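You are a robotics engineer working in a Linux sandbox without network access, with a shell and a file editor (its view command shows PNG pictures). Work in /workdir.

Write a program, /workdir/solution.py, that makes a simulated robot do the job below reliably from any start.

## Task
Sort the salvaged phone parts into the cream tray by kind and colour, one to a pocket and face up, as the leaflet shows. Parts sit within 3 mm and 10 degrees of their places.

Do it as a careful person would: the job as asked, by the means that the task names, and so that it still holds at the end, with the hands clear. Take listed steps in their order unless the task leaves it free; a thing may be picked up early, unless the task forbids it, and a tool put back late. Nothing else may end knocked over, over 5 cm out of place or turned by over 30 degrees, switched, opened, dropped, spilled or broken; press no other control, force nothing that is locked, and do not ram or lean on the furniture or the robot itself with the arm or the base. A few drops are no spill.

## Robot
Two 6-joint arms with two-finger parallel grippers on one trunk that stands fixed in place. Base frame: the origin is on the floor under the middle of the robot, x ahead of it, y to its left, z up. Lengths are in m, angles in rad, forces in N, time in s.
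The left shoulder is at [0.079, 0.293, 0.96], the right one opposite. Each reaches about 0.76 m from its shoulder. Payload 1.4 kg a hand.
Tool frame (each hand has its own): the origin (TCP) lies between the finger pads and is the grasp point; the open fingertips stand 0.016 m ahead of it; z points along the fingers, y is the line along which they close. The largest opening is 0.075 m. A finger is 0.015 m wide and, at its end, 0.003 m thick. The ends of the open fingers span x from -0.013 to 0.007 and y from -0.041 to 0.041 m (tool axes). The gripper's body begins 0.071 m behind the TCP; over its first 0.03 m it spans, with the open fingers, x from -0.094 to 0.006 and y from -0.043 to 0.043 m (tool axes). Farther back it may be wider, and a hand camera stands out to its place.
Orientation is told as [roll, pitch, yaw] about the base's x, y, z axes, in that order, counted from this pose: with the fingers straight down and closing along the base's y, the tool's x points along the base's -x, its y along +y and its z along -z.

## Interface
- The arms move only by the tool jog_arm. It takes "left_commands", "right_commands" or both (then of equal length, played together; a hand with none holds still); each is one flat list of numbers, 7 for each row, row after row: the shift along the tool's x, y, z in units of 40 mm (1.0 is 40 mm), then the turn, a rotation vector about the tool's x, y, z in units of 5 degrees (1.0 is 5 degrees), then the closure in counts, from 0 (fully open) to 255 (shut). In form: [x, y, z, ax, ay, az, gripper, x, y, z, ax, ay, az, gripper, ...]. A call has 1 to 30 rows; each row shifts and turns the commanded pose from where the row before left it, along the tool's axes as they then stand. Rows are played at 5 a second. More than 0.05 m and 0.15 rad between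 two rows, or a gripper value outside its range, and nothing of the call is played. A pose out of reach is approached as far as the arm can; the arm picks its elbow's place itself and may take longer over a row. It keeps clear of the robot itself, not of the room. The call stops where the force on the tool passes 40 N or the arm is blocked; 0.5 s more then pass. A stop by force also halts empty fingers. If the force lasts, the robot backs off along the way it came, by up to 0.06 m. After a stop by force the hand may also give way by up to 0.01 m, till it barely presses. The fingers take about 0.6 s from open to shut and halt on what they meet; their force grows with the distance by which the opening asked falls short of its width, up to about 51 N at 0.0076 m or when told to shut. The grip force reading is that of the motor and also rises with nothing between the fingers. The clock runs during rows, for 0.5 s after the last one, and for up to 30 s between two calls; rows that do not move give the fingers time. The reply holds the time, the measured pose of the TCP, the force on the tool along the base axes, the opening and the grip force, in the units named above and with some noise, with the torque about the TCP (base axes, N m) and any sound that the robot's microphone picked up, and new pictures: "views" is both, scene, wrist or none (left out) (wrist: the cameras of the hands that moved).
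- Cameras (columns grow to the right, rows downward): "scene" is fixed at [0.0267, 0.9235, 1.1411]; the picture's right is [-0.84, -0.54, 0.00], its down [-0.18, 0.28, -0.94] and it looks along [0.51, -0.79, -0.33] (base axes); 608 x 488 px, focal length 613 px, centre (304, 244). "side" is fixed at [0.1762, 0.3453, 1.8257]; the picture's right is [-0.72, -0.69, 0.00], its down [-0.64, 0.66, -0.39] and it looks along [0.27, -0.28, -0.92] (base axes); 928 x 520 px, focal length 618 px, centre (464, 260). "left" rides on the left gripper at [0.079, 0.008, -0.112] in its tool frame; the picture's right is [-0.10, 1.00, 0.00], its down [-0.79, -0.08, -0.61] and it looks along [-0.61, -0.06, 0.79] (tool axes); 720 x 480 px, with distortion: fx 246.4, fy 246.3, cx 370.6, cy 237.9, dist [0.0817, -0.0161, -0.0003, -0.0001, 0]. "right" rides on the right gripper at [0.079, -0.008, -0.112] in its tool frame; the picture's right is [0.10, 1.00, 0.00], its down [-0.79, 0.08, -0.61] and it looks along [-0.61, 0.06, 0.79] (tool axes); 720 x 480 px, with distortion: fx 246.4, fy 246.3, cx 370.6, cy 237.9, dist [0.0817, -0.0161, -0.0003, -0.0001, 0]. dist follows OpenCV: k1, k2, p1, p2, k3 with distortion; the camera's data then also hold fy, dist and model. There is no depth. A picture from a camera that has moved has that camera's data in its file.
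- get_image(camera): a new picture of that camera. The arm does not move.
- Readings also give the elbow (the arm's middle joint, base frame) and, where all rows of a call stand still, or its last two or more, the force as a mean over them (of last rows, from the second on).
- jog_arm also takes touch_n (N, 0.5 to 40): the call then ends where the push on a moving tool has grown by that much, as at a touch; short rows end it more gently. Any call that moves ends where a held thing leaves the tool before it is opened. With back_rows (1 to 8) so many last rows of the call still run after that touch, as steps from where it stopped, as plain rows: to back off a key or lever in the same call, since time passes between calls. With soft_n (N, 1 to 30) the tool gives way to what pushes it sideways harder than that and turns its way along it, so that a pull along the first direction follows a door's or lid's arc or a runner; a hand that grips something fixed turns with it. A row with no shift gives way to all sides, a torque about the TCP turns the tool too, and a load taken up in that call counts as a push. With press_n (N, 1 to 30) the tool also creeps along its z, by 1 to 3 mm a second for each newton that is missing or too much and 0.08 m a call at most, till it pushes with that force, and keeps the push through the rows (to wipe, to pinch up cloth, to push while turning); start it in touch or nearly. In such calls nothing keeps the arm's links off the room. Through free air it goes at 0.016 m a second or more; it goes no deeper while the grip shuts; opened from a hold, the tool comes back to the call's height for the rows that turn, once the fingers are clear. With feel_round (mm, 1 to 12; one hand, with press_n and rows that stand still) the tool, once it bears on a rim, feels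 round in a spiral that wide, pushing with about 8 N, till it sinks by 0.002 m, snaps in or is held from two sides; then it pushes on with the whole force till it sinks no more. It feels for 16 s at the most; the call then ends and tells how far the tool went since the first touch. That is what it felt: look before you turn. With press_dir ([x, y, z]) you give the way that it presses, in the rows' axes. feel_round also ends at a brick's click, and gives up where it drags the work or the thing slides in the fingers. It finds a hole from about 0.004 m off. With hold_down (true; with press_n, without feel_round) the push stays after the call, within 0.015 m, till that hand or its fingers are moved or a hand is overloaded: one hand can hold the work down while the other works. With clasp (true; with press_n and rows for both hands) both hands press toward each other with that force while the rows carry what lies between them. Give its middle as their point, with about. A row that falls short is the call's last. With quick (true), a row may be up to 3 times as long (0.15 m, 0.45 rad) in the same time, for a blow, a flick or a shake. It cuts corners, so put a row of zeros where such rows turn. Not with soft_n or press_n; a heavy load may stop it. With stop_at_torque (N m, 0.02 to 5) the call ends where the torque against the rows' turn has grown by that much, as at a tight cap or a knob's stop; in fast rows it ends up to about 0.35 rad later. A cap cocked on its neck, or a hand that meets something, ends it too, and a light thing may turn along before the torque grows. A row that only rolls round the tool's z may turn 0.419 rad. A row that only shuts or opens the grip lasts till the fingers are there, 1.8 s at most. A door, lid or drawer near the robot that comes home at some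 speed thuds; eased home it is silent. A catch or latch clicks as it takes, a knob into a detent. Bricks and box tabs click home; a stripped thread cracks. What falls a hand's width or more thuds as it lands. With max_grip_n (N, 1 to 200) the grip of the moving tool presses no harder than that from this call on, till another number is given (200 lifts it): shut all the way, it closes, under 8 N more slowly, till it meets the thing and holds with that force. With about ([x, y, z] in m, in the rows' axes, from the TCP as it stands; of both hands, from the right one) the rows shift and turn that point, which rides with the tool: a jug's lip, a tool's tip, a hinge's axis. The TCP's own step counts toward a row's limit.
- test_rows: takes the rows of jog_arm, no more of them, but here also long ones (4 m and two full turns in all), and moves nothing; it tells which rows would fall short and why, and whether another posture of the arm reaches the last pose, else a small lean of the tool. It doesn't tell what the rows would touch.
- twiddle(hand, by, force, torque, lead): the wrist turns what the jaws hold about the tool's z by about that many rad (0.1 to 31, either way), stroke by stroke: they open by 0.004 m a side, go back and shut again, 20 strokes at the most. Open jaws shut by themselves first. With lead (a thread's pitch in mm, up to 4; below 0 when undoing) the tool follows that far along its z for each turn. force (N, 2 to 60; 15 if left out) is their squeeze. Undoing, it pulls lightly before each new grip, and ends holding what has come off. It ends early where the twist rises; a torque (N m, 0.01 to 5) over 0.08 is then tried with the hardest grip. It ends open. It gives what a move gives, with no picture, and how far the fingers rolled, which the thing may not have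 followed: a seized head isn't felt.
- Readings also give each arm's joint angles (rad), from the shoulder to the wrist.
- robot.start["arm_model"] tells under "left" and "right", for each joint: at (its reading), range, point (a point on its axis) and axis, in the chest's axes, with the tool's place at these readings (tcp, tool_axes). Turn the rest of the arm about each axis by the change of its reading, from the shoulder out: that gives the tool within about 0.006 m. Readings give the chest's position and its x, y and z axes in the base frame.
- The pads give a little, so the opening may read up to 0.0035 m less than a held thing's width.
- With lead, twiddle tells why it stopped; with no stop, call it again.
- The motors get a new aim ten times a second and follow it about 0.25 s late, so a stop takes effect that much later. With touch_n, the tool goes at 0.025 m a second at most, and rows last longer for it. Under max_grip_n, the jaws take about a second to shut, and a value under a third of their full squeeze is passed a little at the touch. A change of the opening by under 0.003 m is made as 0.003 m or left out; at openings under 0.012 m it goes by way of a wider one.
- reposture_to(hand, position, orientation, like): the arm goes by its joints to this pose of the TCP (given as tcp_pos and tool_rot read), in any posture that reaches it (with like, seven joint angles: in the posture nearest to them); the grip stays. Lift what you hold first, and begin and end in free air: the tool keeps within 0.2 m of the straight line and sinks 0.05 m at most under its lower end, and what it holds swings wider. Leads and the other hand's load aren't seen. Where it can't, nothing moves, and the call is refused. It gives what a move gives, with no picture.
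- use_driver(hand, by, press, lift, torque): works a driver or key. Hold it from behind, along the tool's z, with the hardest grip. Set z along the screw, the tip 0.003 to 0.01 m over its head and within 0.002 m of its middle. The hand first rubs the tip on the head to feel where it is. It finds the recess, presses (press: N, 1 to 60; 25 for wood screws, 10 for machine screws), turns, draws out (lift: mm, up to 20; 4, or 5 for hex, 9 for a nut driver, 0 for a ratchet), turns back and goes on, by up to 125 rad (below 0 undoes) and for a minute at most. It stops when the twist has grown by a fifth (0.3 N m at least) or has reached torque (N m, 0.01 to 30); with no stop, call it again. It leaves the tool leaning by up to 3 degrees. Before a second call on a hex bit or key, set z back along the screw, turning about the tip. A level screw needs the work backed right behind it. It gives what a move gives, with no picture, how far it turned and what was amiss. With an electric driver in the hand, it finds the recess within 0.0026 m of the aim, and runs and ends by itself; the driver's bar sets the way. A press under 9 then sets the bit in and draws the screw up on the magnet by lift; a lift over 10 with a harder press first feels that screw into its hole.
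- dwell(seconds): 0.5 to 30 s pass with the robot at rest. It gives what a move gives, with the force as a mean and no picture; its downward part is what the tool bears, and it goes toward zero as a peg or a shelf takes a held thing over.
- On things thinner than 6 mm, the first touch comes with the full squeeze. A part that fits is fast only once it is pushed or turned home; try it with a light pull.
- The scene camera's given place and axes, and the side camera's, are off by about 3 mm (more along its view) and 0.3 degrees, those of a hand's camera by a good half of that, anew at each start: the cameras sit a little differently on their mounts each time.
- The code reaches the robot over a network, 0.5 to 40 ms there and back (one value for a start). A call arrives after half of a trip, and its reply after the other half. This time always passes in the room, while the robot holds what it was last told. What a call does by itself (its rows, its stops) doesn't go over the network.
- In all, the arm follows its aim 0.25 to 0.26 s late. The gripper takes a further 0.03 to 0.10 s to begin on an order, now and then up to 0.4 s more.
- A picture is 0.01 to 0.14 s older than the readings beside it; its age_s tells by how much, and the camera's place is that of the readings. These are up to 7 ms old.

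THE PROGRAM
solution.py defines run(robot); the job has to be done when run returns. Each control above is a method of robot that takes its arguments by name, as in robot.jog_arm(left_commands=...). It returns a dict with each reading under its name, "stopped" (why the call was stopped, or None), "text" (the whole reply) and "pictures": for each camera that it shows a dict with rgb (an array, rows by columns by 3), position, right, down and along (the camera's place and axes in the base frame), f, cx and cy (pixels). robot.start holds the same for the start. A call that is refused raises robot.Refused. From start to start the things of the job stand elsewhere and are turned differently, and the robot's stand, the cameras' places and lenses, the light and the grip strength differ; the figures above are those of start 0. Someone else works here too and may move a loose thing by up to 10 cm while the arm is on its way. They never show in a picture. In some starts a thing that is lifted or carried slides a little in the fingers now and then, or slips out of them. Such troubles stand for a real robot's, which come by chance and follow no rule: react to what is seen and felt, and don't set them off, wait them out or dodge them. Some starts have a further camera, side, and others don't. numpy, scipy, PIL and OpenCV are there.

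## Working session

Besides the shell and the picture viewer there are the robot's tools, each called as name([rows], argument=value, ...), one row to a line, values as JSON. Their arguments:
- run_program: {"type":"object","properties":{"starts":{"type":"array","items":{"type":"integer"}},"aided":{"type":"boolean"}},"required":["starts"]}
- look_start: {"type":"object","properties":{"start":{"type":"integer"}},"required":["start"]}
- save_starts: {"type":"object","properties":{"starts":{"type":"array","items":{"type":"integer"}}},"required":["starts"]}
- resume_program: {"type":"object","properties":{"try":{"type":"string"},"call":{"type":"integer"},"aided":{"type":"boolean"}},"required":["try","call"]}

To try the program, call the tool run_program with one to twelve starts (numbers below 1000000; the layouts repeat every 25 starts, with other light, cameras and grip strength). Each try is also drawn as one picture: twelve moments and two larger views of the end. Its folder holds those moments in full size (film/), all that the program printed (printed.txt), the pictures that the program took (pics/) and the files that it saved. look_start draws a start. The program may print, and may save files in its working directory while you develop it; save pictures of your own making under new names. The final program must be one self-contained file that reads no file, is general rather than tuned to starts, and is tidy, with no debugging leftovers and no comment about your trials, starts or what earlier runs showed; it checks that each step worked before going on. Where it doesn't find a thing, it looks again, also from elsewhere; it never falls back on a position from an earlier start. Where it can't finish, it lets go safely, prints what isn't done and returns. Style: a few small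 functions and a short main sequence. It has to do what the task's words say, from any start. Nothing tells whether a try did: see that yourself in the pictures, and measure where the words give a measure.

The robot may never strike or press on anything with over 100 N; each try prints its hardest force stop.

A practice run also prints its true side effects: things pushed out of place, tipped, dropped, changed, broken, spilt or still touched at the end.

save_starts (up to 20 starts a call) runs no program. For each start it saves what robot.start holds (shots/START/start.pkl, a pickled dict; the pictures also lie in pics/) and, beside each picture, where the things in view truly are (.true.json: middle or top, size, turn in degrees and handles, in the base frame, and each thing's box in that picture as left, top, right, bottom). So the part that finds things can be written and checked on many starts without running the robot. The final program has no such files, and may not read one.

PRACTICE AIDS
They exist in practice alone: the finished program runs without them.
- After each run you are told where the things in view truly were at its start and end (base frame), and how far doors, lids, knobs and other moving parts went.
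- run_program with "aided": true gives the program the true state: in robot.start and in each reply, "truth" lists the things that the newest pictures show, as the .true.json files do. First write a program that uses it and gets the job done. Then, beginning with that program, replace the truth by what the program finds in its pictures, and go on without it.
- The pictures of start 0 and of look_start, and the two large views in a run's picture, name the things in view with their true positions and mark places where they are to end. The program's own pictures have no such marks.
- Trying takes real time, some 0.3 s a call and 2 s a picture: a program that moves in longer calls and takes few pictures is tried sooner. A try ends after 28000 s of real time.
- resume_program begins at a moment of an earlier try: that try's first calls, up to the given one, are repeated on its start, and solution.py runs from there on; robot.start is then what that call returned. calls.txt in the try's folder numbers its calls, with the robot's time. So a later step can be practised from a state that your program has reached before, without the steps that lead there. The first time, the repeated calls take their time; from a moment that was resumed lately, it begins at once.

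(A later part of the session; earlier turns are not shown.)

View /workdir/dev/m1.png

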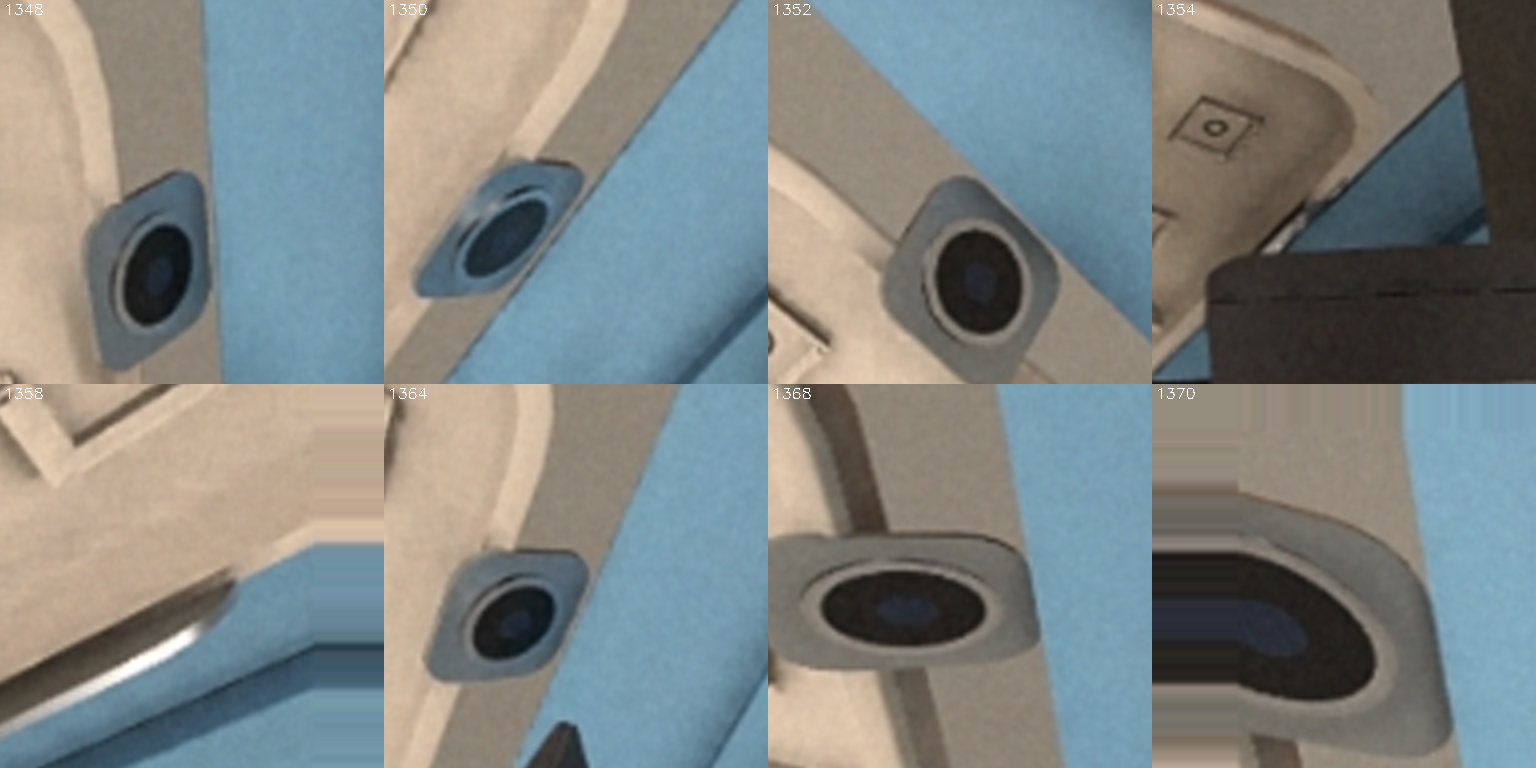

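```bash
cd /workdir/dev; wc -l p[0-9]_*.py; cat build.sh; cat p1_geometry.py p2_vision.py
```

```text
  218 p1_geometry.py
  272 p2_vision.py
   53 p3_tray.py
  229 p4_arm.py
  129 p5_scene.py
  122 p6_plan.py
  360 p7_moves.py
 1383 total
cd /workdir/dev; cat p[0-9]_*.py $1 log.py > ../solution.py; python -m py_compile ../solution.py
"""Sorts the phone parts into the tray. All places are told from the middle of the tray's floor, where it is first seen."""
from copy import copy
from dataclasses import dataclass, replace
from functools import cached_property
from itertools import product

import cv2
import numpy as np
from scipy.optimize import linprog
from scipy.spatial.transform import Rotation

MM = 1e-3
norm, inv = np.linalg.norm, np.linalg.inv


# ---------------------------------------------------------------- geometry

def unit(v):
    return v / (norm(v, axis=-1, keepdims=True) + 1e-12)


def turn(v):
    return Rotation.from_rotvec(v).as_matrix()


def pose(p, R=np.eye(3)):
    T = np.eye(4)
    T[:3, :3], T[:3, 3] = R, p
    return T


def level(p, yaw=0.0):
    return pose(p, turn([0, 0, yaw]))


def heading(T):
    return np.arctan2(-T[0, 1], T[1, 1])


def flattened(T, z=0):
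    return level([*T[:2, 3], z], heading(T))


def apply(T, P):
    return P @ T[:3, :3].T + T[:3, 3]


def moved(T, d):
    return pose(T[:3, 3] + d[:3], turn(d[3:]) @ T[:3, :3])


def raised(T, dz):
    return pose([0, 0, dz]) @ T


def diff(A, B):
    return np.r_[(A - B)[:3, 3], Rotation.from_matrix(A[:3, :3] @ B[:3, :3].T).as_rotvec()]


def gap(A, B):
    return norm((A - B)[:2, 3])


def rect(x0, x1, y0, y1):
    return np.array([(x0, y0), (x1, y0), (x1, y1), (x0, y1)], float)


def disc(r, x=0, y=0, n=16):
    a = (np.arange(n) + 0.5) * 2 * np.pi / n
    return np.c_[x + r * np.cos(a), y + r * np.sin(a)]


def rounded(x, y, r):
    corners = disc(r, n=24)
    return corners + np.sign(corners) * [x - r, y - r]


def edges(poly, z, inside=(0, 0, 0), depth=0, style=0, step=2.0):
    """Edge points of a polygon in mm: place, tangent, depth of the side below, style, and how the colour inside differs, if known."""
    rows = []
    for a, b, step in zip(poly, np.roll(poly, -1, 0), np.resize(step, len(poly))):
        n = max(1, int(norm(b - a) / step))
        rows += [[*(a + (b - a) * (i + 0.5) / n) * MM, z * MM, *(b - a) / norm(b - a), 0, depth * MM, style, *inside] for i in range(n)]
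    return np.array(rows)


def placed(T, E):
    return np.c_[apply(T, E[:, :3]), E[:, 3:6] @ T[:3, :3].T, E[:, 6:]]


def cells(P):
    """The index of points in a map of the whole table."""
    return tuple(np.clip(np.rint(P[..., :2] / MM).astype(int) + np.array(MAP) // 2, 0, np.array(MAP) - 1).T)


def paint(canvas, poly, T, value):
    """Fills a polygon (mm, in the frame T) on a map with a pixel for each mm and the origin at its middle."""
    xy = (poly @ T[:2, :2].T + T[:2, 3] / MM + np.array(canvas.shape) // 2)[:, ::-1]
    return cv2.fillPoly(canvas, [(xy * 16).round().astype(np.int32)], float(value), shift=4)


# ---------------------------------------------------------------- the things on the table (sizes in mm)

@dataclass(eq=False)
class Kind:
    name: str
    size: tuple
    edges: np.ndarray
    mark: np.ndarray  # the edges of what is printed in its pocket
    face: float  # the height of the face that is looked for, with its tinted shape, the holes in that, and spots to take its colour from
    tinted: np.ndarray
    holes: tuple
    spots: np.ndarray
    hues: dict = None  # log red / green and log blue / green
    symmetry: int = 1
    grip_at: tuple = (0, 0)  # where to take it by its ends, and by its sides
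    flats: tuple = (7, 7)  # half the length of the faces there
    tips: tuple = (-2.5, 0.8)  # the best and the greatest height of the fingertips over its underside
    tumbled: bool = False
    steepest: float = 0.7  # the greatest lean of the hand at which its place between the fingers is seen well

    @property
    def tall(self):
        return self.size[2] > 5


PLATE = np.array([(-11.5, -19.8), (-8.5, -22), (2, -22), (2, -12), (11.5, -12), (11.5, 3.7), (8, 3.7), (8, 15), (3, 15), (3, 22), (-11.5, 22)])
SHIELD, PORT = rect(-10.6, -2.3, 13.8, 21.7), rect(-11.5, -4.1, -4.5, 4.5)
WINDOW, RECESS, FRAME = rect(-5.4, 5.4, -15.4, 1.2), rect(-5.4, 5.4, 3.3, 15.6), rounded(16, 16, 8.2)
LINE, FACING, DYED = 1, 2, 3  # styles of edge: a printed line, one that shows only from its own side, the end of the part's own colour
DARK, LIGHT, GOLD, LENS, ORANGE = (-0.6, -0.6, -0.5), (0.6, 0.6, 0.5), (0.9, 0.4, -0.3), (-0.3, 0.3, 1.1), (0.75, 0, -0.75)
DYES = {'red': (0.91, 0.27, 0.32), 'yellow': (0.77, 0.59, 0.24), 'purple': (0.6, 0.39, 0.7)}
BOARD = Kind('board', (23, 44, 3.2),
             np.vstack([edges(PLATE, 0.7, DARK, 0.7), edges(SHIELD, 2.9), edges(PORT, 3.1),
                        edges(disc(2.2, -7.4, -9.5, 8), 2.2, GOLD), edges(rect(7.9, 9.5, -8.3, 2.3), 2.4, GOLD, step=2.5)]),
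             edges(rect(-5.72, 5.72, -10.95, 10.95), 0, DARK, step=3.7), 1, PLATE, (SHIELD, PORT),
             np.array([*product((2, 4), range(-9, 14, 3)), *product((-6, -8), (7, 9, 11))]),
             {'blue': (-0.38, 0.3), 'green': (-0.5, -0.48), 'black': (0.02, -0.04)}, grip_at=(-3.5, -4), flats=(5, 7))
HOLDER = Kind('holder', (15, 36, 2),
              np.vstack([edges(rect(-7.3, 7.3, -18, 18), 1.5, depth=1.5, style=DYED, step=[1.2, 2.5]),
                         edges(WINDOW[::-1], 1.5, depth=1.5, style=DYED, step=[1.5, 2.5]), edges(rect(-4.5, 4.5, -15.4, -13), 1, DARK, step=[1.5, 2.5])[7:13]]),
              edges(rect(-3.8, 3.8, -8.95, 8.95), 0, DARK, step=3.5), 1.5, rect(-7.3, 7.3, -18, 18), (WINDOW,),
              np.array([*product((-6, 6), range(-16, 17, 4)), *product((-3, 0, 3), (-16.7, 3, 9, 16))]), {'red': (1.02, 0.1), 'yellow': (0.21, -0.72), 'purple': (0.34, 0.5)}, flats=(7, 18))
BEZEL = Kind('bezel', (32, 32, 3),
             np.vstack([edges(FRAME, 2.3, depth=2.3), edges(disc(9.5, n=24), 3, DARK), edges(disc(3.7, n=10), 3, LENS)]),
             edges(disc(7.44), 0, style=LINE), 3, disc(9.5), (), disc(13.5), symmetry=4, steepest=0.6)
MODULE = Kind('module', (14, 14, 7.5),
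              np.vstack([edges(rect(-6.9, 6.9, -6.9, 6.9), 6, depth=6), edges(rect(-6.4, 6.4, -6.4, 6.4), 6, LIGHT, style=FACING),
                         edges(rect(-7, 7, -7, 7), 0.8, -np.array(GOLD), style=FACING), edges(disc(4.7), 7.3, DARK), edges(disc(2.1, n=10), 7.3, LENS)]),
              edges(disc(2.8), 0, style=LINE), 7.2, disc(1.9), (), disc(6.2), symmetry=4, tips=(2.5, 4), steepest=0.5)
BODY, STRIPE, BASE = rect(-2.6, 3.6, -6.5, 6.5), rect(2.5, 4.4, -6.9, 6.9), rect(-7, 7, -7, 7)
ON_ITS_SIDE = Kind('module', (7.5, 14, 14),
                   np.vstack([edges(BODY, 13.5, depth=13, step=[1.5, 2]), edges(STRIPE, 13.8, ORANGE, step=1.5),
                              [[*corner * MM, z * MM, 0, 0, 1, 0, 0, 0, 0, 0] for corner in BODY for z in (2.5, 5.5, 8.5, 11.5)]]),
                   None, 13.7, rect(3, 4, -7, 7), (), disc(5) * [0, 1], grip_at=(-2, 0), flats=(3, 7), tips=(2, 6), tumbled=True)
MODULE_BACK = Kind('module', (14, 14, 7.5), np.vstack([edges(BASE, 7.5), edges(BASE * 0.95, 7, DARK, 5.5, FACING)]),
                   None, 7.5, BASE, (), disc(5), symmetry=4, tips=(2, 3.5), tumbled=True)
BOARD_BACK = replace(BOARD, edges=edges(PLATE[::-1] * [1, -1], 3.1, DARK, 0.7), face=3.1, tinted=PLATE * [1, -1], holes=(),
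                     spots=BOARD.spots * [1, -1], grip_at=(-3.5, 4), tumbled=True)
BEZEL_BACK = replace(BEZEL, edges=edges(FRAME, 3, depth=2.3), tinted=FRAME, tumbled=True)
HOLDER_BACK = replace(HOLDER, tumbled=True)


@dataclass(eq=False)
class Part:
    """A part where it lies, or as a pocket is to hold it. T is the middle of its underside."""
    kind: Kind
    colour: str
    T: np.ndarray
    trust: float = 1

    def __str__(self):
        return f'{self.colour} {self.kind.name}' if self.kind.hues else self.kind.name

    @property
    def edges(self):
        E = self.kind.edges.copy()
        E[E[:, 7] == DYED, 8:] = DYES.get(self.colour, 0)
        return E

    def outline(self, margin=0):
        x, y = np.array(self.kind.size[:2]) / 2 + margin
        return rounded(x, y, 2 + margin + 6 * (self.kind.name == 'bezel'))

    def layer(self, z, margin=0, step=0.7):
        """A grid of points over the part, z mm above its underside."""
        x, y = (np.linspace(-half, half, int(2 * half / step) + 2) for half in np.array(self.kind.size[:2]) / 2 + margin)
        return np.stack(np.meshgrid(x, y, z), -1).reshape(-1, 3) * MM

    def touches(self, other, margin):
        a, b = ((part.outline(margin / 2) @ part.T[:2, :2].T + part.T[:2, 3] / MM).astype(np.float32) for part in (self, other))
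        return cv2.intersectConvexConvex(a, b)[0] > 0

    def like(self, other):
        return self.kind.name == other.kind.name and self.colour == other.colour

    def fills(self, pocket):
        twist = abs((heading(inv(pocket.T) @ self.T) * self.kind.symmetry + np.pi) % (2 * np.pi) - np.pi) / self.kind.symmetry
        face_up = self.T[2, 2] > 0.997 and not self.kind.tumbled
        return self.like(pocket) and face_up and twist < 0.16 and gap(self.T, pocket.T) < 0.0021 and self.T[2, 3] < 0.0014

    def hides(self, other):
        """Whether other is only another sighting of this part, or of a piece of it."""
        if other.kind.tall:
            return gap(self.T, other.T) < 0.013 and (self.kind.tall or other.trust < self.trust / 2)
        return gap(self.T, other.T) < (0.012 if other.trust > 0.7 * self.trust else 0.031) and (not self.kind.tall or other.kind is BEZEL)


POCKETS = [Part(kind, colour, pose([x * MM, y * MM, 0])) for kind, colour, x, y in (
    [(BOARD, c, x, y) for c, y in (('blue', 100.3), ('green', 0), ('black', -100.3)) for x in (86.9, 47.8)]
    + [(HOLDER, c, x, y) for c, x in (('red', -7.35), ('yellow', -42.45), ('purple', -77.55)) for y in (-65.2, -124.35)]
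    + [(BEZEL, 'black', x, y) for x in (-17.4, -68.55) for y in (43.1, -3.05)]
    + [(MODULE, 'black', x, y) for x in (-17.4, -68.55) for y in (135.5, 97.3)])]
TABLE, MAT_TOP, RIB_TOP, WALL = -7 * MM, -4 * MM, 3 * MM, 3 * MM
MAP = (641, 1201)
RIM, FLOOR = rounded(114.5, 173.5, 30), rounded(102, 160, 18)
DIVIDERS = [rect(18, 24.5, -165, 165), rect(-108, 20, 70, 76.5), rect(-108, 20, -35.5, -29)]
MAT, RIBS = rounded(160, 95, 12), [rect(-148, 156, y - 9, y + 9) for y in (-46, 46)]


# ---------------------------------------------------------------- pictures

def finger_edges(width):
    lines = np.array([[(-11, 0.05, 9.3), (-26, 0.45, -7.5)], [(6.3, 3.9, 9), (6.3, 7.6, -11)], [(6.3, 10.3, -19), (6.3, 19.6, -41)]]) * MM
    return np.array([[*(a + (b - a) * t), *(b - a) / norm(b - a), 0, 0, 0, 0, 0] for side in (1, -1)
                     for a, b in (lines + [0, width / 2, 0]) * [1, side, 1] for t in np.linspace(0, 1, 12)])


def gripper_hulls(width):
    finger = np.array([(7, 0, 16), (7, 4, 16), (-8, 0, 15), (7, 9, -14), (-30, 0, -14)]) * MM
    root = np.array([(7, 0, -14), (7, 9, -14), (-30, 0, -14), (7, 26, -57), (7, 26, -75), (-60, 0, -45), (-60, 0, -75), (7, 0, -75)]) * MM
    body = np.array(list(product((12, -94), (-50, 50), (-70, -150)))) * MM
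    return [(h + [0, width / 2, 0]) * [1, s, 1] for h in (finger, root) for s in (1, -1)] + [body]


def sample(img, uv):
    uv = uv.astype(np.float32)
    return cv2.remap(img, uv[..., 0], uv[..., 1], cv2.INTER_CUBIC if img.dtype == np.float32 else cv2.INTER_NEAREST)


class View:
    """A hand camera's picture, with its pose T, the tray's pose if T was taken from that, and a mask of what the gripper leaves free."""

    def __init__(self, picture, mount=None, width=0, balance=1):
        axes = np.array([picture[k] for k in ('right', 'down', 'along')]).T
        self.lens, self.T = picture, pose(picture['position'], Rotation.from_matrix(axes).as_matrix())
        self.img = cv2.GaussianBlur(np.float32(picture['rgb'] * balance), (0, 0), 0.6)
        self.tray, self.free = None, np.ones(self.img.shape[:2], np.uint8)
        for hull in gripper_hulls(width) if mount is not None else []:
            cv2.fillConvexPoly(self.free, cv2.convexHull(self.pixels(hull, mount).round().astype(np.int32)), 0)
        self.free = cv2.erode(self.free, np.ones((3, 3)), borderValue=0)

    def pixels(self, P, T=None):
        T = self.T if T is None else T
        q = (P - T[:3, 3]) @ T[:3, :3]
        x, y = np.moveaxis(q[..., :2] / np.maximum(q[..., 2:], 1e-2), -1, 0)
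        k1, k2, p1, p2, _ = self.lens['dist']
        r2 = np.minimum(x * x + y * y, 3.6)
        d = 1 + k1 * r2 + k2 * r2 * r2
        x, y = x * d + 2 * p1 * x * y + p2 * (r2 + 2 * x * x), y * d + p1 * (r2 + 2 * y * y) + 2 * p2 * x * y
        return np.stack([self.lens['f'] * x + self.lens['cx'], self.lens['fy'] * y + self.lens['cy']], -1)

    def shows(self, E):
        """Which of these points are in sight."""
        return sample(self.free, self.pixels(E[None, :, :3]))[0] > 0

    def steepness(self, P):
        """The sine of the angle at which the camera looks down on points."""
        sight = self.T[:3, 3] - P
        return sight[..., 2] / norm(sight, axis=-1)

    def shows_well(self, part):
        return self.shows(placed(part.T, part.kind.edges)).mean() > 0.85 and self.steepness(part.T[:3, 3]) > 0.42

    def from_above(self, middle, shape):
        """The picture as a map of the level plane through middle, a pixel to the mm, and where that map is of use."""
        xs, ys = ((np.arange(n) - n // 2) * MM for n in shape)
        P = middle + np.stack(np.broadcast_arrays(xs[:, None], ys, 0), -1)
        uv = self.pixels(P)
        return np.maximum(sample(self.img, uv), 0), sample(self.free, uv) * (norm(P - self.T[:3, 3], axis=2) < 0.3)

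    def profiles(self, E, T, shifts):
        """Edge strength across each visible model edge, and how far a change of T shifts that edge."""
        P, t = E[:, :3].copy(), E[:, 3:6]
        sight = apply(inv(T), self.T[:3, 3]) - P
        facing = (sight * np.cross(t, [0, 0, 1])).sum(1) / norm(sight, axis=1)
        P[:, 2] -= (facing > 0) * E[:, 6]
        P = apply(T, P)
        uv = self.pixels(P)
        D = np.stack([self.pixels(P + step) - uv for step in np.eye(3) * 1e-5], 2) * 1e5
        n = unit(np.einsum('ijk,ik->ij', D, t @ T[:3, :3].T)[:, ::-1] * [1, -1])
        g = np.einsum('ij,ijk->ik', n, D)
        across = np.arange(shifts[0] - 2, shifts[-1] + 2.1, 0.5)
        colours = sample(self.img, uv[:, None] + across[:, None] * n[:, None])
        step, outside = colours[:, 5:-3] - colours[:, 3:-5], unit(colours[:, :3].mean(1) + 1)
        dye = unit(E[:, 8:] - outside * (E[:, 8:] * outside).sum(1, keepdims=True))  # a contrast that is blind to shadows on the ground
        contrast = np.where(E[:, 7:8] == DYED, 2.2 * dye - 0.22 * outside, E[:, 8:])
        step = np.where(E[:, 8:].any(1)[:, None], np.einsum('ijk,ik->ij', step, contrast), norm(step, axis=2))
        line = (colours[:, 8:] + colours[:, :-8] - 2 * colours[:, 4:-4]).mean(2)
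        seen = (sample(self.free, uv[None])[0] > 0) & ((E[:, 7] != FACING) | (facing > 0.2))
        return np.maximum(np.where(E[:, 7:8] == LINE, line, step), 0)[seen], np.c_[g, np.cross(P - T[:3, 3], g)][seen]


def search(S, J, shifts, sigma):
    """The change of pose, sampled within about sigma, that puts the most edges on strong ones."""
    S, best, dice = S / (S + 30), np.zeros(6), np.random.default_rng(0)
    for spread in (1.3, 0.5, 0.25, 0.12):
        D = best + dice.normal(size=(800, 6)) * sigma * spread
        D[0] = best
        k = np.clip((D @ J.T - shifts[0]) * 2 + 0.5, 0, len(shifts) - 1).astype(int)
        best = D[(S[np.arange(len(S)), k].mean(1) - 0.002 * ((D / sigma) ** 2).sum(1)).argmax()]
    return best


def nearest_peaks(S, shifts):
    peaks = np.where((S[:, 1:-1] >= S[:, 2:]) & (S[:, 1:-1] > S[:, :-2]), S[:, 1:-1], 0)
    i, k = np.arange(len(S)), (peaks * np.exp(-(shifts[1:-1] / shifts[-1]) ** 2)).argmax(1)
    a, b, c = S[i, k], S[i, k + 1], S[i, k + 2]
    return shifts[k + 1] + 0.25 * np.clip((a - c) / np.minimum(a - 2 * b + c, -1e-6), -1, 1), np.clip((peaks[i, k] - 6) / 14, 0, 1)


def fit(E, prior, views, sigma, reaches=(8, 3, 2, 1.5)):
    """Moves an edge model onto the pictures. Gives its pose, the share of edges that agree, and the information matrix."""
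    T, sigma = prior, np.array(sigma)
    stiffness = np.diag(sigma ** -2)
    for reach in reaches:
        shifts = np.arange(-reach, reach + 0.1, 0.5)
        S, J = (np.vstack(a) for a in zip(*[view.profiles(E, T, shifts) for view in views]))
        if len(S) < 8:
            return prior, 0, np.zeros((6, 6))
        if reach > 4:
            T = moved(T, search(S, J, shifts, sigma))
            continue
        e, weight = nearest_peaks(S, shifts)
        d = np.zeros(6)
        for scale in (0.6, 0.4, 0.3, 0.25):
            w = weight / (1 + ((e - J @ d) / (scale * reach)) ** 2) ** 2 / 0.5 ** 2
            H = J.T @ (w[:, None] * J)
            d = np.linalg.solve(H + stiffness, J.T @ (w * e) - stiffness @ diff(T, prior))
        T = moved(T, d)
    return T, (weight * np.exp(-((e - J @ d) / 0.7) ** 2)).sum() / max(len(S), 20), H


# ---------------------------------------------------------------- finding things

LYING, RESTING = [0.002, 0.002, 0.002, 0.05, 0.05, 0.12], [0.001, 0.001, 0.0008, 0.02, 0.02, 0.1]


def matches(feature, valid, poly, holes, yaws, least):
    """Poses on a map at which the feature is high in a shape and low around it, with their correlation, the best first."""
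    half, scores = int(norm(poly, axis=1).max() + 4), []
    feature, valid = (cv2.copyMakeBorder(m.astype(np.float32), *[half] * 4, cv2.BORDER_CONSTANT) for m in (feature, valid))
    for yaw in yaws:
        T = level([0, 0, 0], yaw)
        shape = paint(np.zeros((2 * half + 1,) * 2, np.float32), poly, T, 1)
        window = cv2.dilate(shape, np.ones((7, 7)))
        for hole in holes:
            paint(shape, hole, T, 0)
        n = window.sum()
        shape = (shape - shape.sum() / n) * window
        both, mean, square = (cv2.matchTemplate(m, t / n, cv2.TM_CCORR) for m, t in ((feature, shape), (feature, window), (feature ** 2, window)))
        scores.append(both / np.sqrt((square - mean ** 2 + 0.02) * (shape ** 2).sum() / n))
    best, which = np.max(scores, 0) * valid[half:-half, half:-half], np.argmax(scores, 0)
    peaks = np.argwhere((best == cv2.dilate(best, np.ones((13, 13)))) & (best > least))
    return [(level([*(p - np.array(best.shape) // 2) * MM, 0], yaws[which[*p]]), best[*p]) for p in sorted(peaks, key=lambda p: -best[*p])]


def colour_of(kind, T, view):
    """The colour of a part of this kind at T, or None if the picture shows something else there. Bezels and modules count as black."""
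    def logs(spots):
        return np.log(np.maximum(sample(view.img, view.pixels(apply(T, np.c_[spots, [kind.face] * len(spots)] * MM))[None])[0], 0) + 12)

    def off(seen, hue):
        return norm(seen[:, ::2] - seen[:, 1:2] - hue, axis=1)

    seen = logs(kind.spots)
    if kind.hues:
        votes = {colour: (np.minimum(off(seen, hue), off(seen, np.multiply(hue, 1.4))) < 0.14 + 0.3 * norm(hue)).mean()
                 for colour, hue in kind.hues.items()}
        return max(votes, key=votes.get) if max(votes.values()) > 0.2 else None
    if kind is BEZEL_BACK:
        right = np.vstack([logs(kind.spots * r) for r in (0.2, 0.55, 0.9)]).std(0).max() < 0.08 and off(seen, 0).mean() < 0.3
    elif kind is MODULE_BACK:
        right = (np.median(seen, 0) @ [[1, 0], [0, 1], [-1, -1]] > [1.06, 0.65]).all()
    elif kind is ON_ITS_SIDE:
        right = off(seen, 0).mean() < 0.25 and (np.median(logs(kind.spots + [3.4, 0]) - seen, 0) @ [[1, 1], [0, 0], [0, -1]] > 0.35).all()
    else:
        lens, ring, body = (logs(kind.spots * r) for r in (0.14, 0.54, 0.95))
        plain = np.percentile(off(ring, 0), 75) < 0.25 and ((body - ring).mean(1) > 0.15).mean() > 0.7
        right = plain and (np.median(lens, 0) - np.percentile(ring, 30, 0)) @ [-0.5, -0.5, 1] > 0.08
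    return 'black' if right else None


def shows_recess(view, holder):
    """Whether a picture shows a wall of the recess that tells a holder's face from its back."""
    T, dips = fit(holder.edges, holder.T, [view], LYING)[0], []
    for a, b in zip(RECESS, np.roll(RECESS, -1, 0)):
        P = np.linspace(a, b, 14)[2:-2] + np.arange(-1.5, 4, 0.25)[:, None, None] * unit(b - a)[::-1] * [-1, 1]
        across = np.log(sample(view.img, view.pixels(apply(T, np.insert(P, 2, HOLDER.face, 2) * MM))).mean(1).clip(0) + 8)
        dips.append((np.minimum(across[:8], across[14:]) - across[6:14]).max())
    return max(dips) > 0.12


def slid(T, eye, z):
    """The pose that the eye sees in the same direction at the height z."""
    return pose(eye + (T[:3, 3] - eye) * (z - eye[2]) / (T[2, 3] - eye[2]), T[:3, :3])


def resting(part, T, ground):
    """The pose in which a part at T comes to rest on the ground."""
    P = part.layer(0, -1.2, 2.5) @ T[:3, :3].T
    *slope, z = linprog([0, 0, 1], -np.c_[P[:, :2], np.ones(len(P))], -ground[cells(P + T[:3, 3])], bounds=(-0.8, 0.8)).x
    R = Rotation.align_vectors([[*-np.array(slope), 1]], [T[:3, 2]])[0].as_matrix()
    return pose([*T[:2, 3], z], R @ T[:3, :3])


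def refit(part, T, like, view, sigma):
    """Fits a part from the height and tilt of the pose like, with its face where the picture shows that of T."""
    face = np.array([0, 0, part.kind.face * MM])
    T = slid(pose(apply(T, face), like[:3, :3]), view.T[:3, 3], apply(like, face)[2]) @ pose(-face)
    return fit(part.edges, T, [view], sigma, (5, 3, 2, 1.5))[:2]


def aslant(part, T, view, ground):
    """The best fit for a part that may lie on something unknown. A module is too small to show its distance: tipped, it is taken to touch the ground."""
    tilts = [(0, 0), *disc(0.35, n=6), *disc(0.7, n=10)]
    likes = [T] + [pose([0, 0, z], turn([*tilt, 0]) @ turn([0, 0, heading(T) + yaw]))
                   for z, tilt, yaw in product((-0.002, 0.004), tilts, (0, 0.8) if part.kind is MODULE else (0,))]
    best = max((refit(part, T, like, view, [0.002] * 3 + [0.1, 0.1, 0.25]) for like in likes), key=lambda f: f[1])[0]
    best, share = max((refit(part, best, raised(best, dz), view, LYING) for dz in (-0.003, 0, 0.003)), key=lambda f: f[1])
    if part.kind is MODULE and best[2, 2] < 0.94:
        underside = apply(best, part.layer(0))
        best = refit(part, best, raised(best, ground[cells(underside)].min() - underside[:, 2].min()), view, RESTING)[0]
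    return best, share


def locate(part, view, ground, spread, enough):
    """A part's pose near part.T and the share of its edges that agree. It rests on the ground, unless not enough of them agree with that."""
    T = fit(part.edges, part.T, [view], [spread, spread, 0.001, 0.02, 0.02, 0.1], (max(5, spread * 3000), 5, 3, 2, 1.5))[0]
    rests = [resting(part, moved(T, [*shift, 0, 0, 0, 0]), ground) for shift in [(0, 0), *disc(0.003, n=6), *disc(0.007, n=8)]]
    firsts = [refit(part, T, rest, view, RESTING)[0] for rest in {tuple(np.rint(rest[2] * [12, 12, 0, 700])): rest for rest in rests}.values()]
    best = max((refit(part, S, resting(part, S, ground), view, RESTING) for S in firsts), key=lambda f: f[1] + 0.06 * (f[0][2, 2] > 0.999))
    free = aslant(part, T, view, ground) if best[1] < enough else best
    return free if free[1] > max(best[1] + 0.12, 0.56) else best


def find_parts(view, ground, lost):
    """The parts that a picture seems to show, each with how well its shape matched. The kinds named as lost may also lie tumbled."""
    eye, found = view.T[:3, 3], []
    middle = np.r_[eye[:2] + 0.1 * view.T[:2, 2], 0.003]
    img, valid = view.from_above(middle, (341, 421))
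    red, green, blue = np.moveaxis(np.log(img + 12), 2, 0)
    ungreen = 2 * red - 5.2 * green + 2.8 * blue
    features = [(BOARD, -blue, 0.38), (BOARD, ungreen, 0.38), (BOARD_BACK, -blue, 0.5), (BOARD_BACK, ungreen, 0.5),
                (HOLDER, red - np.minimum(green, blue), 0.35),
                (BEZEL, -green, 0.38), (BEZEL_BACK, -2 * green, 0.5), (BEZEL_BACK, 4 * (blue - red), 0.5), (BEZEL_BACK, red - blue, 0.5),
                (MODULE, 3 * blue - 1.5 * (red + green), 0.29), (ON_ITS_SIDE, 2 * red - 1.2 * blue, 0.3), (MODULE_BACK, red - blue, 0.5)]
    for kind, feature, least in features:
        if not valid.any() or kind.tumbled and kind.name not in lost:
            continue
        feature = np.where(valid, feature - np.median(feature[valid > 0]), 0)
        round_shape = kind in (BEZEL, MODULE)
        yaws = np.radians([0] if round_shape else np.arange(0, 360 / kind.symmetry, 12))
        for T, score in matches(feature, valid, kind.tinted, kind.holes, yaws, least)[:30]:
            T = pose(middle) @ T
            for _ in range(2):
                T = slid(T, eye, ground[cells(T[:3, 3])] + kind.face * MM)
            T = raised(T, -kind.face * MM)
            if view.shows_well(Part(kind, None, T)) and (colour := colour_of(kind, T, view)):
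                starts = [T @ level([0, 0, 0], a) for a in np.radians([0, 22, 45, 68] if round_shape else [0, 180])]
                T, share, _ = max((fit(Part(kind, colour, S).edges, S, [view], LYING, (5, 3, 2, 1.5)) for S in starts), key=lambda f: f[1])
                found += [(Part(kind, colour, T, share * score), score)] if share > 0.27 else []
    return sorted(found, key=lambda f: -f[0].trust)


def find_mat(views):
    """The pose of the blue mat in these pictures, or None."""
    total, count = np.zeros(MAP), np.zeros(MAP)
    for view in views:
        img, valid = view.from_above([0, 0, MAT_TOP], MAP)
        total, count = total + valid * np.log((img[..., 2] + 12) / (img[..., 0] + 12)), count + valid
    if not count.any():
        return None
    blueness = total / np.maximum(count, 1)
    blue = (blueness > np.percentile(blueness[count > 0], 35) + 0.3) & (count > 0)
    for outline in cv2.findContours(cv2.morphologyEx(blue.T.astype(np.uint8), cv2.MORPH_OPEN, np.ones((9, 9))), cv2.RETR_EXTERNAL, cv2.CHAIN_APPROX_SIMPLE)[0]:
        a, b, c, _ = sorted((cv2.boxPoints(cv2.minAreaRect(outline)) - np.array(MAP) // 2) * MM, key=lambda p: p[0])
        if abs(norm(a - b) - 0.19) < 0.012 and norm(c - a) > 0.22:
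            yaw = np.arctan((a - b)[0] / (b - a)[1])
            return level([*(a + b) / 2, 0], yaw) @ pose([0.16, 0, 0])
```

```bash
cd /workdir/dev; cat p3_tray.py p4_arm.py
```

```text
LABELS = {'blue': (-1.1, -0.6, -0.1), 'green': (-1, -0.4, -1), 'black': (-1.4, -1.3, -1.2),
          'red': (-0.2, -1.3, -1.1), 'yellow': (0, -0.2, -0.8), 'purple': (-0.5, -0.9, -0.1)}
CREAM = (1.06, 1, 0.9)
MARKS = np.vstack([placed(pocket.T, pocket.kind.mark) for pocket in POCKETS])


def find_tray(view):
    """The tray's pose in a picture, from its coloured labels, or None."""
    tint = np.log((view.img + 8) / (cv2.medianBlur(view.lens['rgb'], 41) + 8.0))
    count, blobs, stats, centres = cv2.connectedComponentsWithStats((tint.min(2) < -0.45) * view.free)
    pairs = []
    for i in range(1, count):
        if 15 < stats[i, 4] < 1500:
            colour = np.median(tint[blobs == i], 0)
            name = max(LABELS, key=lambda c: colour @ LABELS[c] / norm(LABELS[c]))
            pairs += [(*pocket.T[:3, 3], *centres[i]) for pocket in POCKETS[:12] if pocket.colour == name]
    if len(pairs) < 10:
        return None
    P, uv = np.hsplit(np.array(pairs), [3])
    K = np.array([[view.lens['f'], 0, view.lens['cx']], [0, view.lens['fy'], view.lens['cy']], [0, 0, 1]])
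    dist, dice, best = np.array(view.lens['dist']), np.random.default_rng(0), (4, None)
    rays = np.insert(cv2.undistortPoints(uv[:, None].copy(), K, dist)[:, 0], 2, 1, 1) @ view.T[:3, :3].T
    shifts = -rays * view.T[2, 3] / rays[:, 2:] - P  # true pairs of a label and a blob put the tray in about the same place
    groups = [np.flatnonzero(norm(shifts - shift, axis=1) < 0.035) for shift in shifts]
    for pick in (dice.choice(group, 3, replace=False) for group in groups if len(group) > 4 for _ in range(60)):
        for r, t in zip(*cv2.solveP3P(P[pick], uv[pick], K, dist, cv2.SOLVEPNP_AP3P)[1:]):
            T = view.T @ pose(t.ravel(), turn(np.nan_to_num(r.ravel())))
            if np.trace(T[:3, :3]) > 2.88 and abs(T[2, 3]) < 0.1:
                best = max(best, (np.exp(-((view.pixels(apply(T, P)) - uv) ** 2).sum(1) / 9).sum(), T), key=lambda b: b[0])
    if best[1] is not None:
        T, share, _ = fit(MARKS, best[1], [view], [0.002] * 3 + [0.01] * 3, (6, 3, 2, 1.5))
        return T if share > 0.55 else None


def white_balance(view):
    """The factors for red, green and blue that give the tray's floor its true colour."""
    floor = np.mgrid[-0.09:0.09:0.005, -0.15:0.15:0.005, 0:1].reshape(3, -1).T
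    colour = np.median(sample(view.img, view.pixels(floor[None, view.shows(floor)]))[0], 0)
    return np.array(CREAM) * colour[1] / colour


def refind_tray(view, tray, pockets, landmarks):
    """The pose of a tray that has been shifted, from the dark labels and parts on its floor, or None."""
    img, valid = view.from_above(tray[:3, 3], (441, 561))
    brightness = np.log(img.min(2) + 25)
    feature = np.where(valid, np.minimum(brightness - cv2.medianBlur(np.uint8(brightness * 40), 61) / 40, 0), 0)
    yaws = heading(tray) + np.radians(np.arange(-36, 37, 3))
    for T, _ in matches(feature, np.ones_like(valid), FLOOR, pockets, yaws, 0.02)[:3]:
        T, share, _ = fit(placed(inv(tray), landmarks), pose(tray[:3, 3]) @ T, [view], [0.003, 0.003, 0.001, 0.005, 0.005, 0.025], (12, 5, 3, 2, 1.5))
        if share > 0.48 and view.shows(placed(T @ inv(tray), landmarks)).sum() > 80:
            return flattened(T)


# ---------------------------------------------------------------- arms

JOINTS = [0, 1, 3, 4, 5, 6]
DOWN = np.diag([-1.0, 1.0, -1.0])
TIP, CAMERA = np.array([0.007, 0, 0.016]), np.array([0.079, 0, -0.112])  # the fingers' foremost corner and the camera, in the tool's frame
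BELLY = np.array([(-0.092 * t - 0.008, y, 0.015 - 0.083 * t) for t in np.linspace(0.5, 1, 10) for y in np.linspace(-0.045, 0.045, 15)])  # lowest in a backward lean
BULK = np.array([(x, y, z) for x, z in ((0.06, -0.15), (-0.1, -0.1)) for y in (-0.02, 0.02)])  # what comes nearest to the trunk
TRUNK, WIDE, GRIP_FORCE = 0.2, 0.075, 12
LAG, SAG = np.array([4.5, 18.5, 8.5, 6, 7, 7]) / 1000, np.array([0, 4, 0, 1, 0, 0]) / 1000  # how far friction and weight keep each joint off its aim
SCATTER, BACKLASH = np.array([2, 3, 4.5, 3, 2.5, 2]) / 1000, 0.0033
# An arm's reading errors: six joint offsets, the hand's pose on the wrist, the size of the backlash, the place of the base.
ERROR_SIGMA = np.r_[[0.015] * 6, [0.005] * 3, [0.04] * 3, 0.4, 0.2, 0.2, 0.005]
FOUND = 0.42  # the share of a model's edges that must agree with a picture
MODEL_NOISE = np.diag(np.square([0.0008] * 3 + [0.0035] * 3))


def hand(tip, yaw=0.0, lean=0.0):
    """The tool's pose with the fingertips at tip, pointing down and, by lean, ahead."""
    R = turn([0, 0, yaw]) @ turn([0, -lean, 0]) @ DOWN
    return pose(np.asarray(tip) - R @ TIP, R)


def hindmost(T):
    return apply(T, BULK)[:, 0].min()


class Arm:
    """One arm. It learns from its camera where the hand truly is, and allows for friction when it moves."""

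    def __init__(self, robot, side):
        self.robot, self.side, self.sign = robot, side, 1 if side == 'left' else -1
        model = robot.start['arm_model'][side]
        chest = pose(robot.start['chest position'], Rotation.from_matrix(np.array(robot.start['chest axes']).T).as_matrix())
        self.zero, self.limits = np.array(model['at'])[JOINTS], np.array(model['range'])[JOINTS]
        self.points, self.axes = apply(chest, np.array(model['point'])[JOINTS]), np.array(model['axis'])[JOINTS] @ chest[:3, :3].T
        self.axes /= norm(self.axes, axis=1, keepdims=True)
        self.tool = chest @ pose(model['tcp'], Rotation.from_matrix(np.array(model['tool_axes']).T).as_matrix())
        self.errors, self.doubt = np.r_[np.zeros(15), -0.727], np.diag(ERROR_SIGMA ** 2)
        self.fix, self.slack, self.opening, self.q, self.parked = np.eye(4), 0.0, WIDE, self.zero, False
        self.read(robot.start)
        self.aim, self.steps, self.urge, self.mishaps, self.balance = self.q, 0, np.zeros(6), [], 1
        self.mount = self.given_mount = inv(self.forward(self.q)[0]) @ View(robot.start['pictures'][side]).T

    def forward(self, q):
        T, axes, points = np.eye(4), [], []
        for R, axis, point in zip(turn(self.axes * (q - self.zero)[:, None]), self.axes, self.points):
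            axes.append(T[:3, :3] @ axis)
            points.append(apply(T, point))
            T = T @ pose(point - R @ point, R)
        T = T @ self.tool
        return T, np.hstack([np.cross(axes, T[:3, 3] - points), axes]).T

    def model(self, q, slack, errors):
        T, J = self.forward(q + errors[:6] + np.eye(6)[0] * slack * (1 + errors[12]))
        return pose(errors[13:]) @ T @ moved(np.eye(4), errors[6:12]), J

    def true(self, q):
        T, J = self.model(q, self.slack, self.errors)
        return self.fix @ T, J

    @property
    def T(self):
        return self.true(self.q)[0]

    @property
    def base(self):
        return self.errors[13:]

    def solve(self, T, place, q):
        for _ in range(15):
            F, J = place(q)
            e = diff(T, F)
            if abs(e).max() < 2e-5:
                return q
            d = np.linalg.solve(J.T @ J + 1e-6 * np.eye(6), J.T @ e)
            q = np.clip(q + d / max(1, abs(d).max() / 0.7), *self.limits.T)

    def joints(self, T, margin=0.015):
        """The readings at which the hand is truly at T with the elbow bent, as a straight arm sways. None if out of reach."""
        dx, dy = (T[:3, 3] - self.base - self.points[0])[:2]
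        azimuth = np.arctan2(dy, dx)
        roll = (heading(T) - azimuth + np.pi) % (2 * np.pi) - np.pi
        q = self.solve(T, self.true, np.array([-azimuth * self.sign, 0.8, 1.4, 0.5, 1.57, roll * self.sign]))
        if q is not None and q[2] > 0.42 + 2 * margin and (abs(q - self.limits.mean(1)) < np.ptp(self.limits, axis=1) / 2 - margin).all():
            return q

    def strain(self, T):
        """How awkward a pose is: infinite near the leaflet, table or trunk and out of reach, and higher where something went wrong before."""
        beyond = apply(T, TIP)[0] - 0.055
        near_leaflet = abs(T[1, 3]) < 0.25 and np.arcsin(T[0, 2]) < min(0.53, max(9 * beyond, 4 * beyond) - 0.02)
        near_table = T[2, 0] < -0.78 or apply(T, BELLY[-15:])[:, 2].min() < 0.018
        near_trunk = hindmost(T) - self.base[0] < TRUNK
        if near_leaflet or near_table or near_trunk or (q := self.joints(T, 0.12)) is None:
            return np.inf
        limits = (abs(2 * (q - self.limits.mean(1)) / np.ptp(self.limits, axis=1)) ** 4).sum() / 2
        return limits + 0.25 / (q[2] - 0.4) + sum(np.exp(-norm(diff(T, M) * [20, 20, 0, 4, 4, 4]) ** 2) for M in self.mishaps)

    def read(self, reply):
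        T = pose(reply[self.side + '_tcp_pos'], Rotation.from_euler('xyz', reply[self.side + '_tool_rot']).as_matrix() @ DOWN)
        q = np.array(reply[self.side + '_joint angles'])[JOINTS]
        F, J = self.forward(q)
        weights = np.array([20, 20, 20, 4, 4, 4])
        q = q + np.linalg.lstsq(np.vstack([J * weights[:, None], np.eye(6)]), np.r_[diff(T, F) * weights, np.zeros(6)], rcond=None)[0]
        self.slack = np.clip(self.slack + self.q[0] - q[0], -BACKLASH, BACKLASH)
        self.q, self.width = q, reply[self.side + '_grip_width']

    def jog(self, steps, **options):
        rows = [float(v) for step in steps for v in (*step, 255 * (1 - self.opening / WIDE))]
        reply = self.robot.jog_arm(**{self.side + '_commands': rows}, views='none', **options)
        self.read(reply)
        if halted := reply['stopped'] or 'out of reach' in reply['text']:
            self.aim, self.steps = self.q, 0
        return not halted

    def drive(self, aim):
        """Takes the commanded pose to that of the joint angles aim, with an even rise or fall and clear of the trunk. False if the arm was halted."""
        A, *rough, B = (self.forward(q)[0] for q in np.linspace(self.aim, aim, 7))
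        n = int(max(6 * max(map(gap, [A] + rough, rough + [B])) / 0.035, abs(A - B)[2, 3] / 0.012, abs(aim - self.aim).sum() / 0.14)) + 1
        path = [self.forward(q)[0] for q in np.linspace(self.aim, aim, n + 1)]
        least = min(TRUNK + 0.005, hindmost(A), hindmost(B))
        path = [pose([max(0, least - hindmost(T)), 0, z - T[2, 3]]) @ T for T, z in zip(path, np.linspace(A[2, 3], B[2, 3], n + 1))]
        steps = [diff(inv(a) @ b, np.eye(4)) / ([0.04] * 3 + [np.radians(5)] * 3) for a, b in zip(path, path[1:] + [B])]
        self.aim = aim
        return all(self.jog(steps[i:i + 30]) for i in range(0, len(steps), 30))

    def step(self, change):
        """Turns the joints by change, allowing for their friction, and learns from the result where the robot's own aim lies."""
        way, before = np.sign(change) * (abs(change) > 0.001), self.q
        urge = np.maximum(self.urge * way, 0)
        if not self.drive(self.q + change + way * (LAG + urge) - SAG):
            return False
        turned = (self.q - before) * way > 0.001
        self.steps, self.urge = self.steps + 1, way * np.minimum(urge + 0.003, 0.018) * ~turned
        self.aim = self.aim + turned * np.clip(self.q + way * LAG - SAG - self.aim, -0.02, 0.02) * max(0.12, 1 / (self.steps + 0.5))
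        return True

    def miss(self, T):
        """From the fingertips' pose to theirs at T."""
        return diff(T @ pose(TIP), self.T @ pose(TIP))

    def go(self, T, within=0.008, tries=4):
        if gap(T, self.T) > 0.05:
            self.fix = np.eye(4)
        for _ in range(tries):
            q = self.joints(T)
            if q is None or not self.step(q - self.q):
                return False
            if norm(self.miss(T)[:3]) < within:
                return True
        return False

    def settle(self, T, within, depth, tries=16):
        """Creeps up on T, to within so much sideways and in height. As a joint that turns stops a little off, it turns few of them."""
        weights = 1 / np.array([within, within, depth, 0.05, 0.05, 0.045])
        if norm(self.miss(T)[3:]) > 0.12:
            self.go(raised(T, 0.01))
        for leeway in np.linspace(1, 1.7, tries):
            F, J = self.true(self.q)
            miss = self.miss(T) * weights
            if max(norm(miss[:2]), *abs(miss[2:])) < leeway:
                return True
            J = np.vstack([J[:3] + np.cross(J[3:].T, F[:3, :3] @ TIP).T, J[3:]]) * weights[:, None]
            changes = [np.linalg.pinv(J * used) @ miss * used for used in list(product((0, 1), repeat=6))[1:]]
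            if not self.step(min(changes, key=lambda d: norm(miss - J @ d) ** 2 + norm(J * (SCATTER * (d != 0) + 0.1 * abs(d))) ** 2 / 2)):
                break
        return False

    def shut(self):
        self.opening = 0
        self.jog([np.zeros(6)], max_grip_n=GRIP_FORCE)

    def open(self, by):
        self.opening = min(self.width + by, WIDE)
        self.jog([np.zeros(6)])

    def reckoned(self, view):
        return self.model(view.q, view.slack, self.errors)[0]

    def look(self):
        view = View(self.robot.get_image(camera=self.side)['pictures'][self.side], self.mount, self.width, self.balance)
        q = self.solve(view.T @ inv(self.given_mount), self.forward, self.q)
        view.q, view.slack = self.q if q is None else q, self.slack
        view.T = self.fix @ self.reckoned(view) @ self.mount
        return view

    def find_fingers(self, view):
        """Sets where the camera sits on the hand, from the outlines of the open fingers."""
        bare = View(view.lens)
        bare.T = self.given_mount
        T, share, _ = fit(finger_edges(self.width), np.eye(4), [bare], [0.002] * 3 + [0.003] * 3, (9, 3, 2, 1.5))
        if share > 0.6:
            view.T = view.T @ inv(self.mount) @ inv(T) @ self.given_mount
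            self.mount = inv(T) @ self.given_mount
        return share > 0.6

    def sight(self, view, landmarks):
        """The hand's pose by the landmarks in a picture, the share of them that agree (None if few are in sight) and the information."""
        centre, steepness = pose((view.T @ inv(self.mount))[:3, 3]), view.steepness(landmarks[:, :3]) * view.shows(landmarks)
        landmarks = landmarks[steepness > np.clip(np.sort(steepness)[-80], 0.25, 0.4)]
        if len(landmarks) < 40:
            return None, None, None
        near, far = (fit(placed(inv(centre), landmarks), centre, [view], np.repeat([0.0025, 0.008], 3) * spread, (*reaches, 5, 3, 2, 1.5))
                     for spread, reaches in ((1, [12]), (2, [20, 8])))
        T, share, H = far if far[1] > max(near[1] + 0.15, 0.5 if len(landmarks) > 100 else 0.65) else near
        return centre @ inv(T) @ view.T @ inv(self.mount), share, H

    def learn(self, view, seen, H):
        """Updates the reading errors from a picture that showed the hand's pose with information H. False if they can't explain it."""
        noise, errors = inv(H + np.eye(6)) + MODEL_NOISE, self.errors
        for _ in range(4):
            F = self.model(view.q, view.slack, errors)[0]
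            J = np.array([diff(self.model(view.q, view.slack, errors + d)[0], F) * 1e5 for d in np.eye(16) * 1e-5]).T
            surprise, weight = diff(seen, F) + J @ (errors - self.errors), inv(J @ self.doubt @ J.T + noise)
            gain = self.doubt @ J.T @ weight
            before, errors = errors, self.errors + gain @ surprise
            if abs(errors - before).max() < 0.005:
                break
        if surprise @ weight @ surprise > 40:
            return False
        self.errors, self.doubt = errors, self.doubt - gain @ J @ self.doubt
        return True

    def adopt(self, view, seen, H):
        """Takes the hand's pose from a picture, as far as that tells it better than the readings."""
        F = self.reckoned(view)
        T = moved(F, np.linalg.solve(H + inv(MODEL_NOISE) / 2, H @ diff(seen, F)))
        view.T, self.fix = T @ self.mount, T @ inv(F)
```

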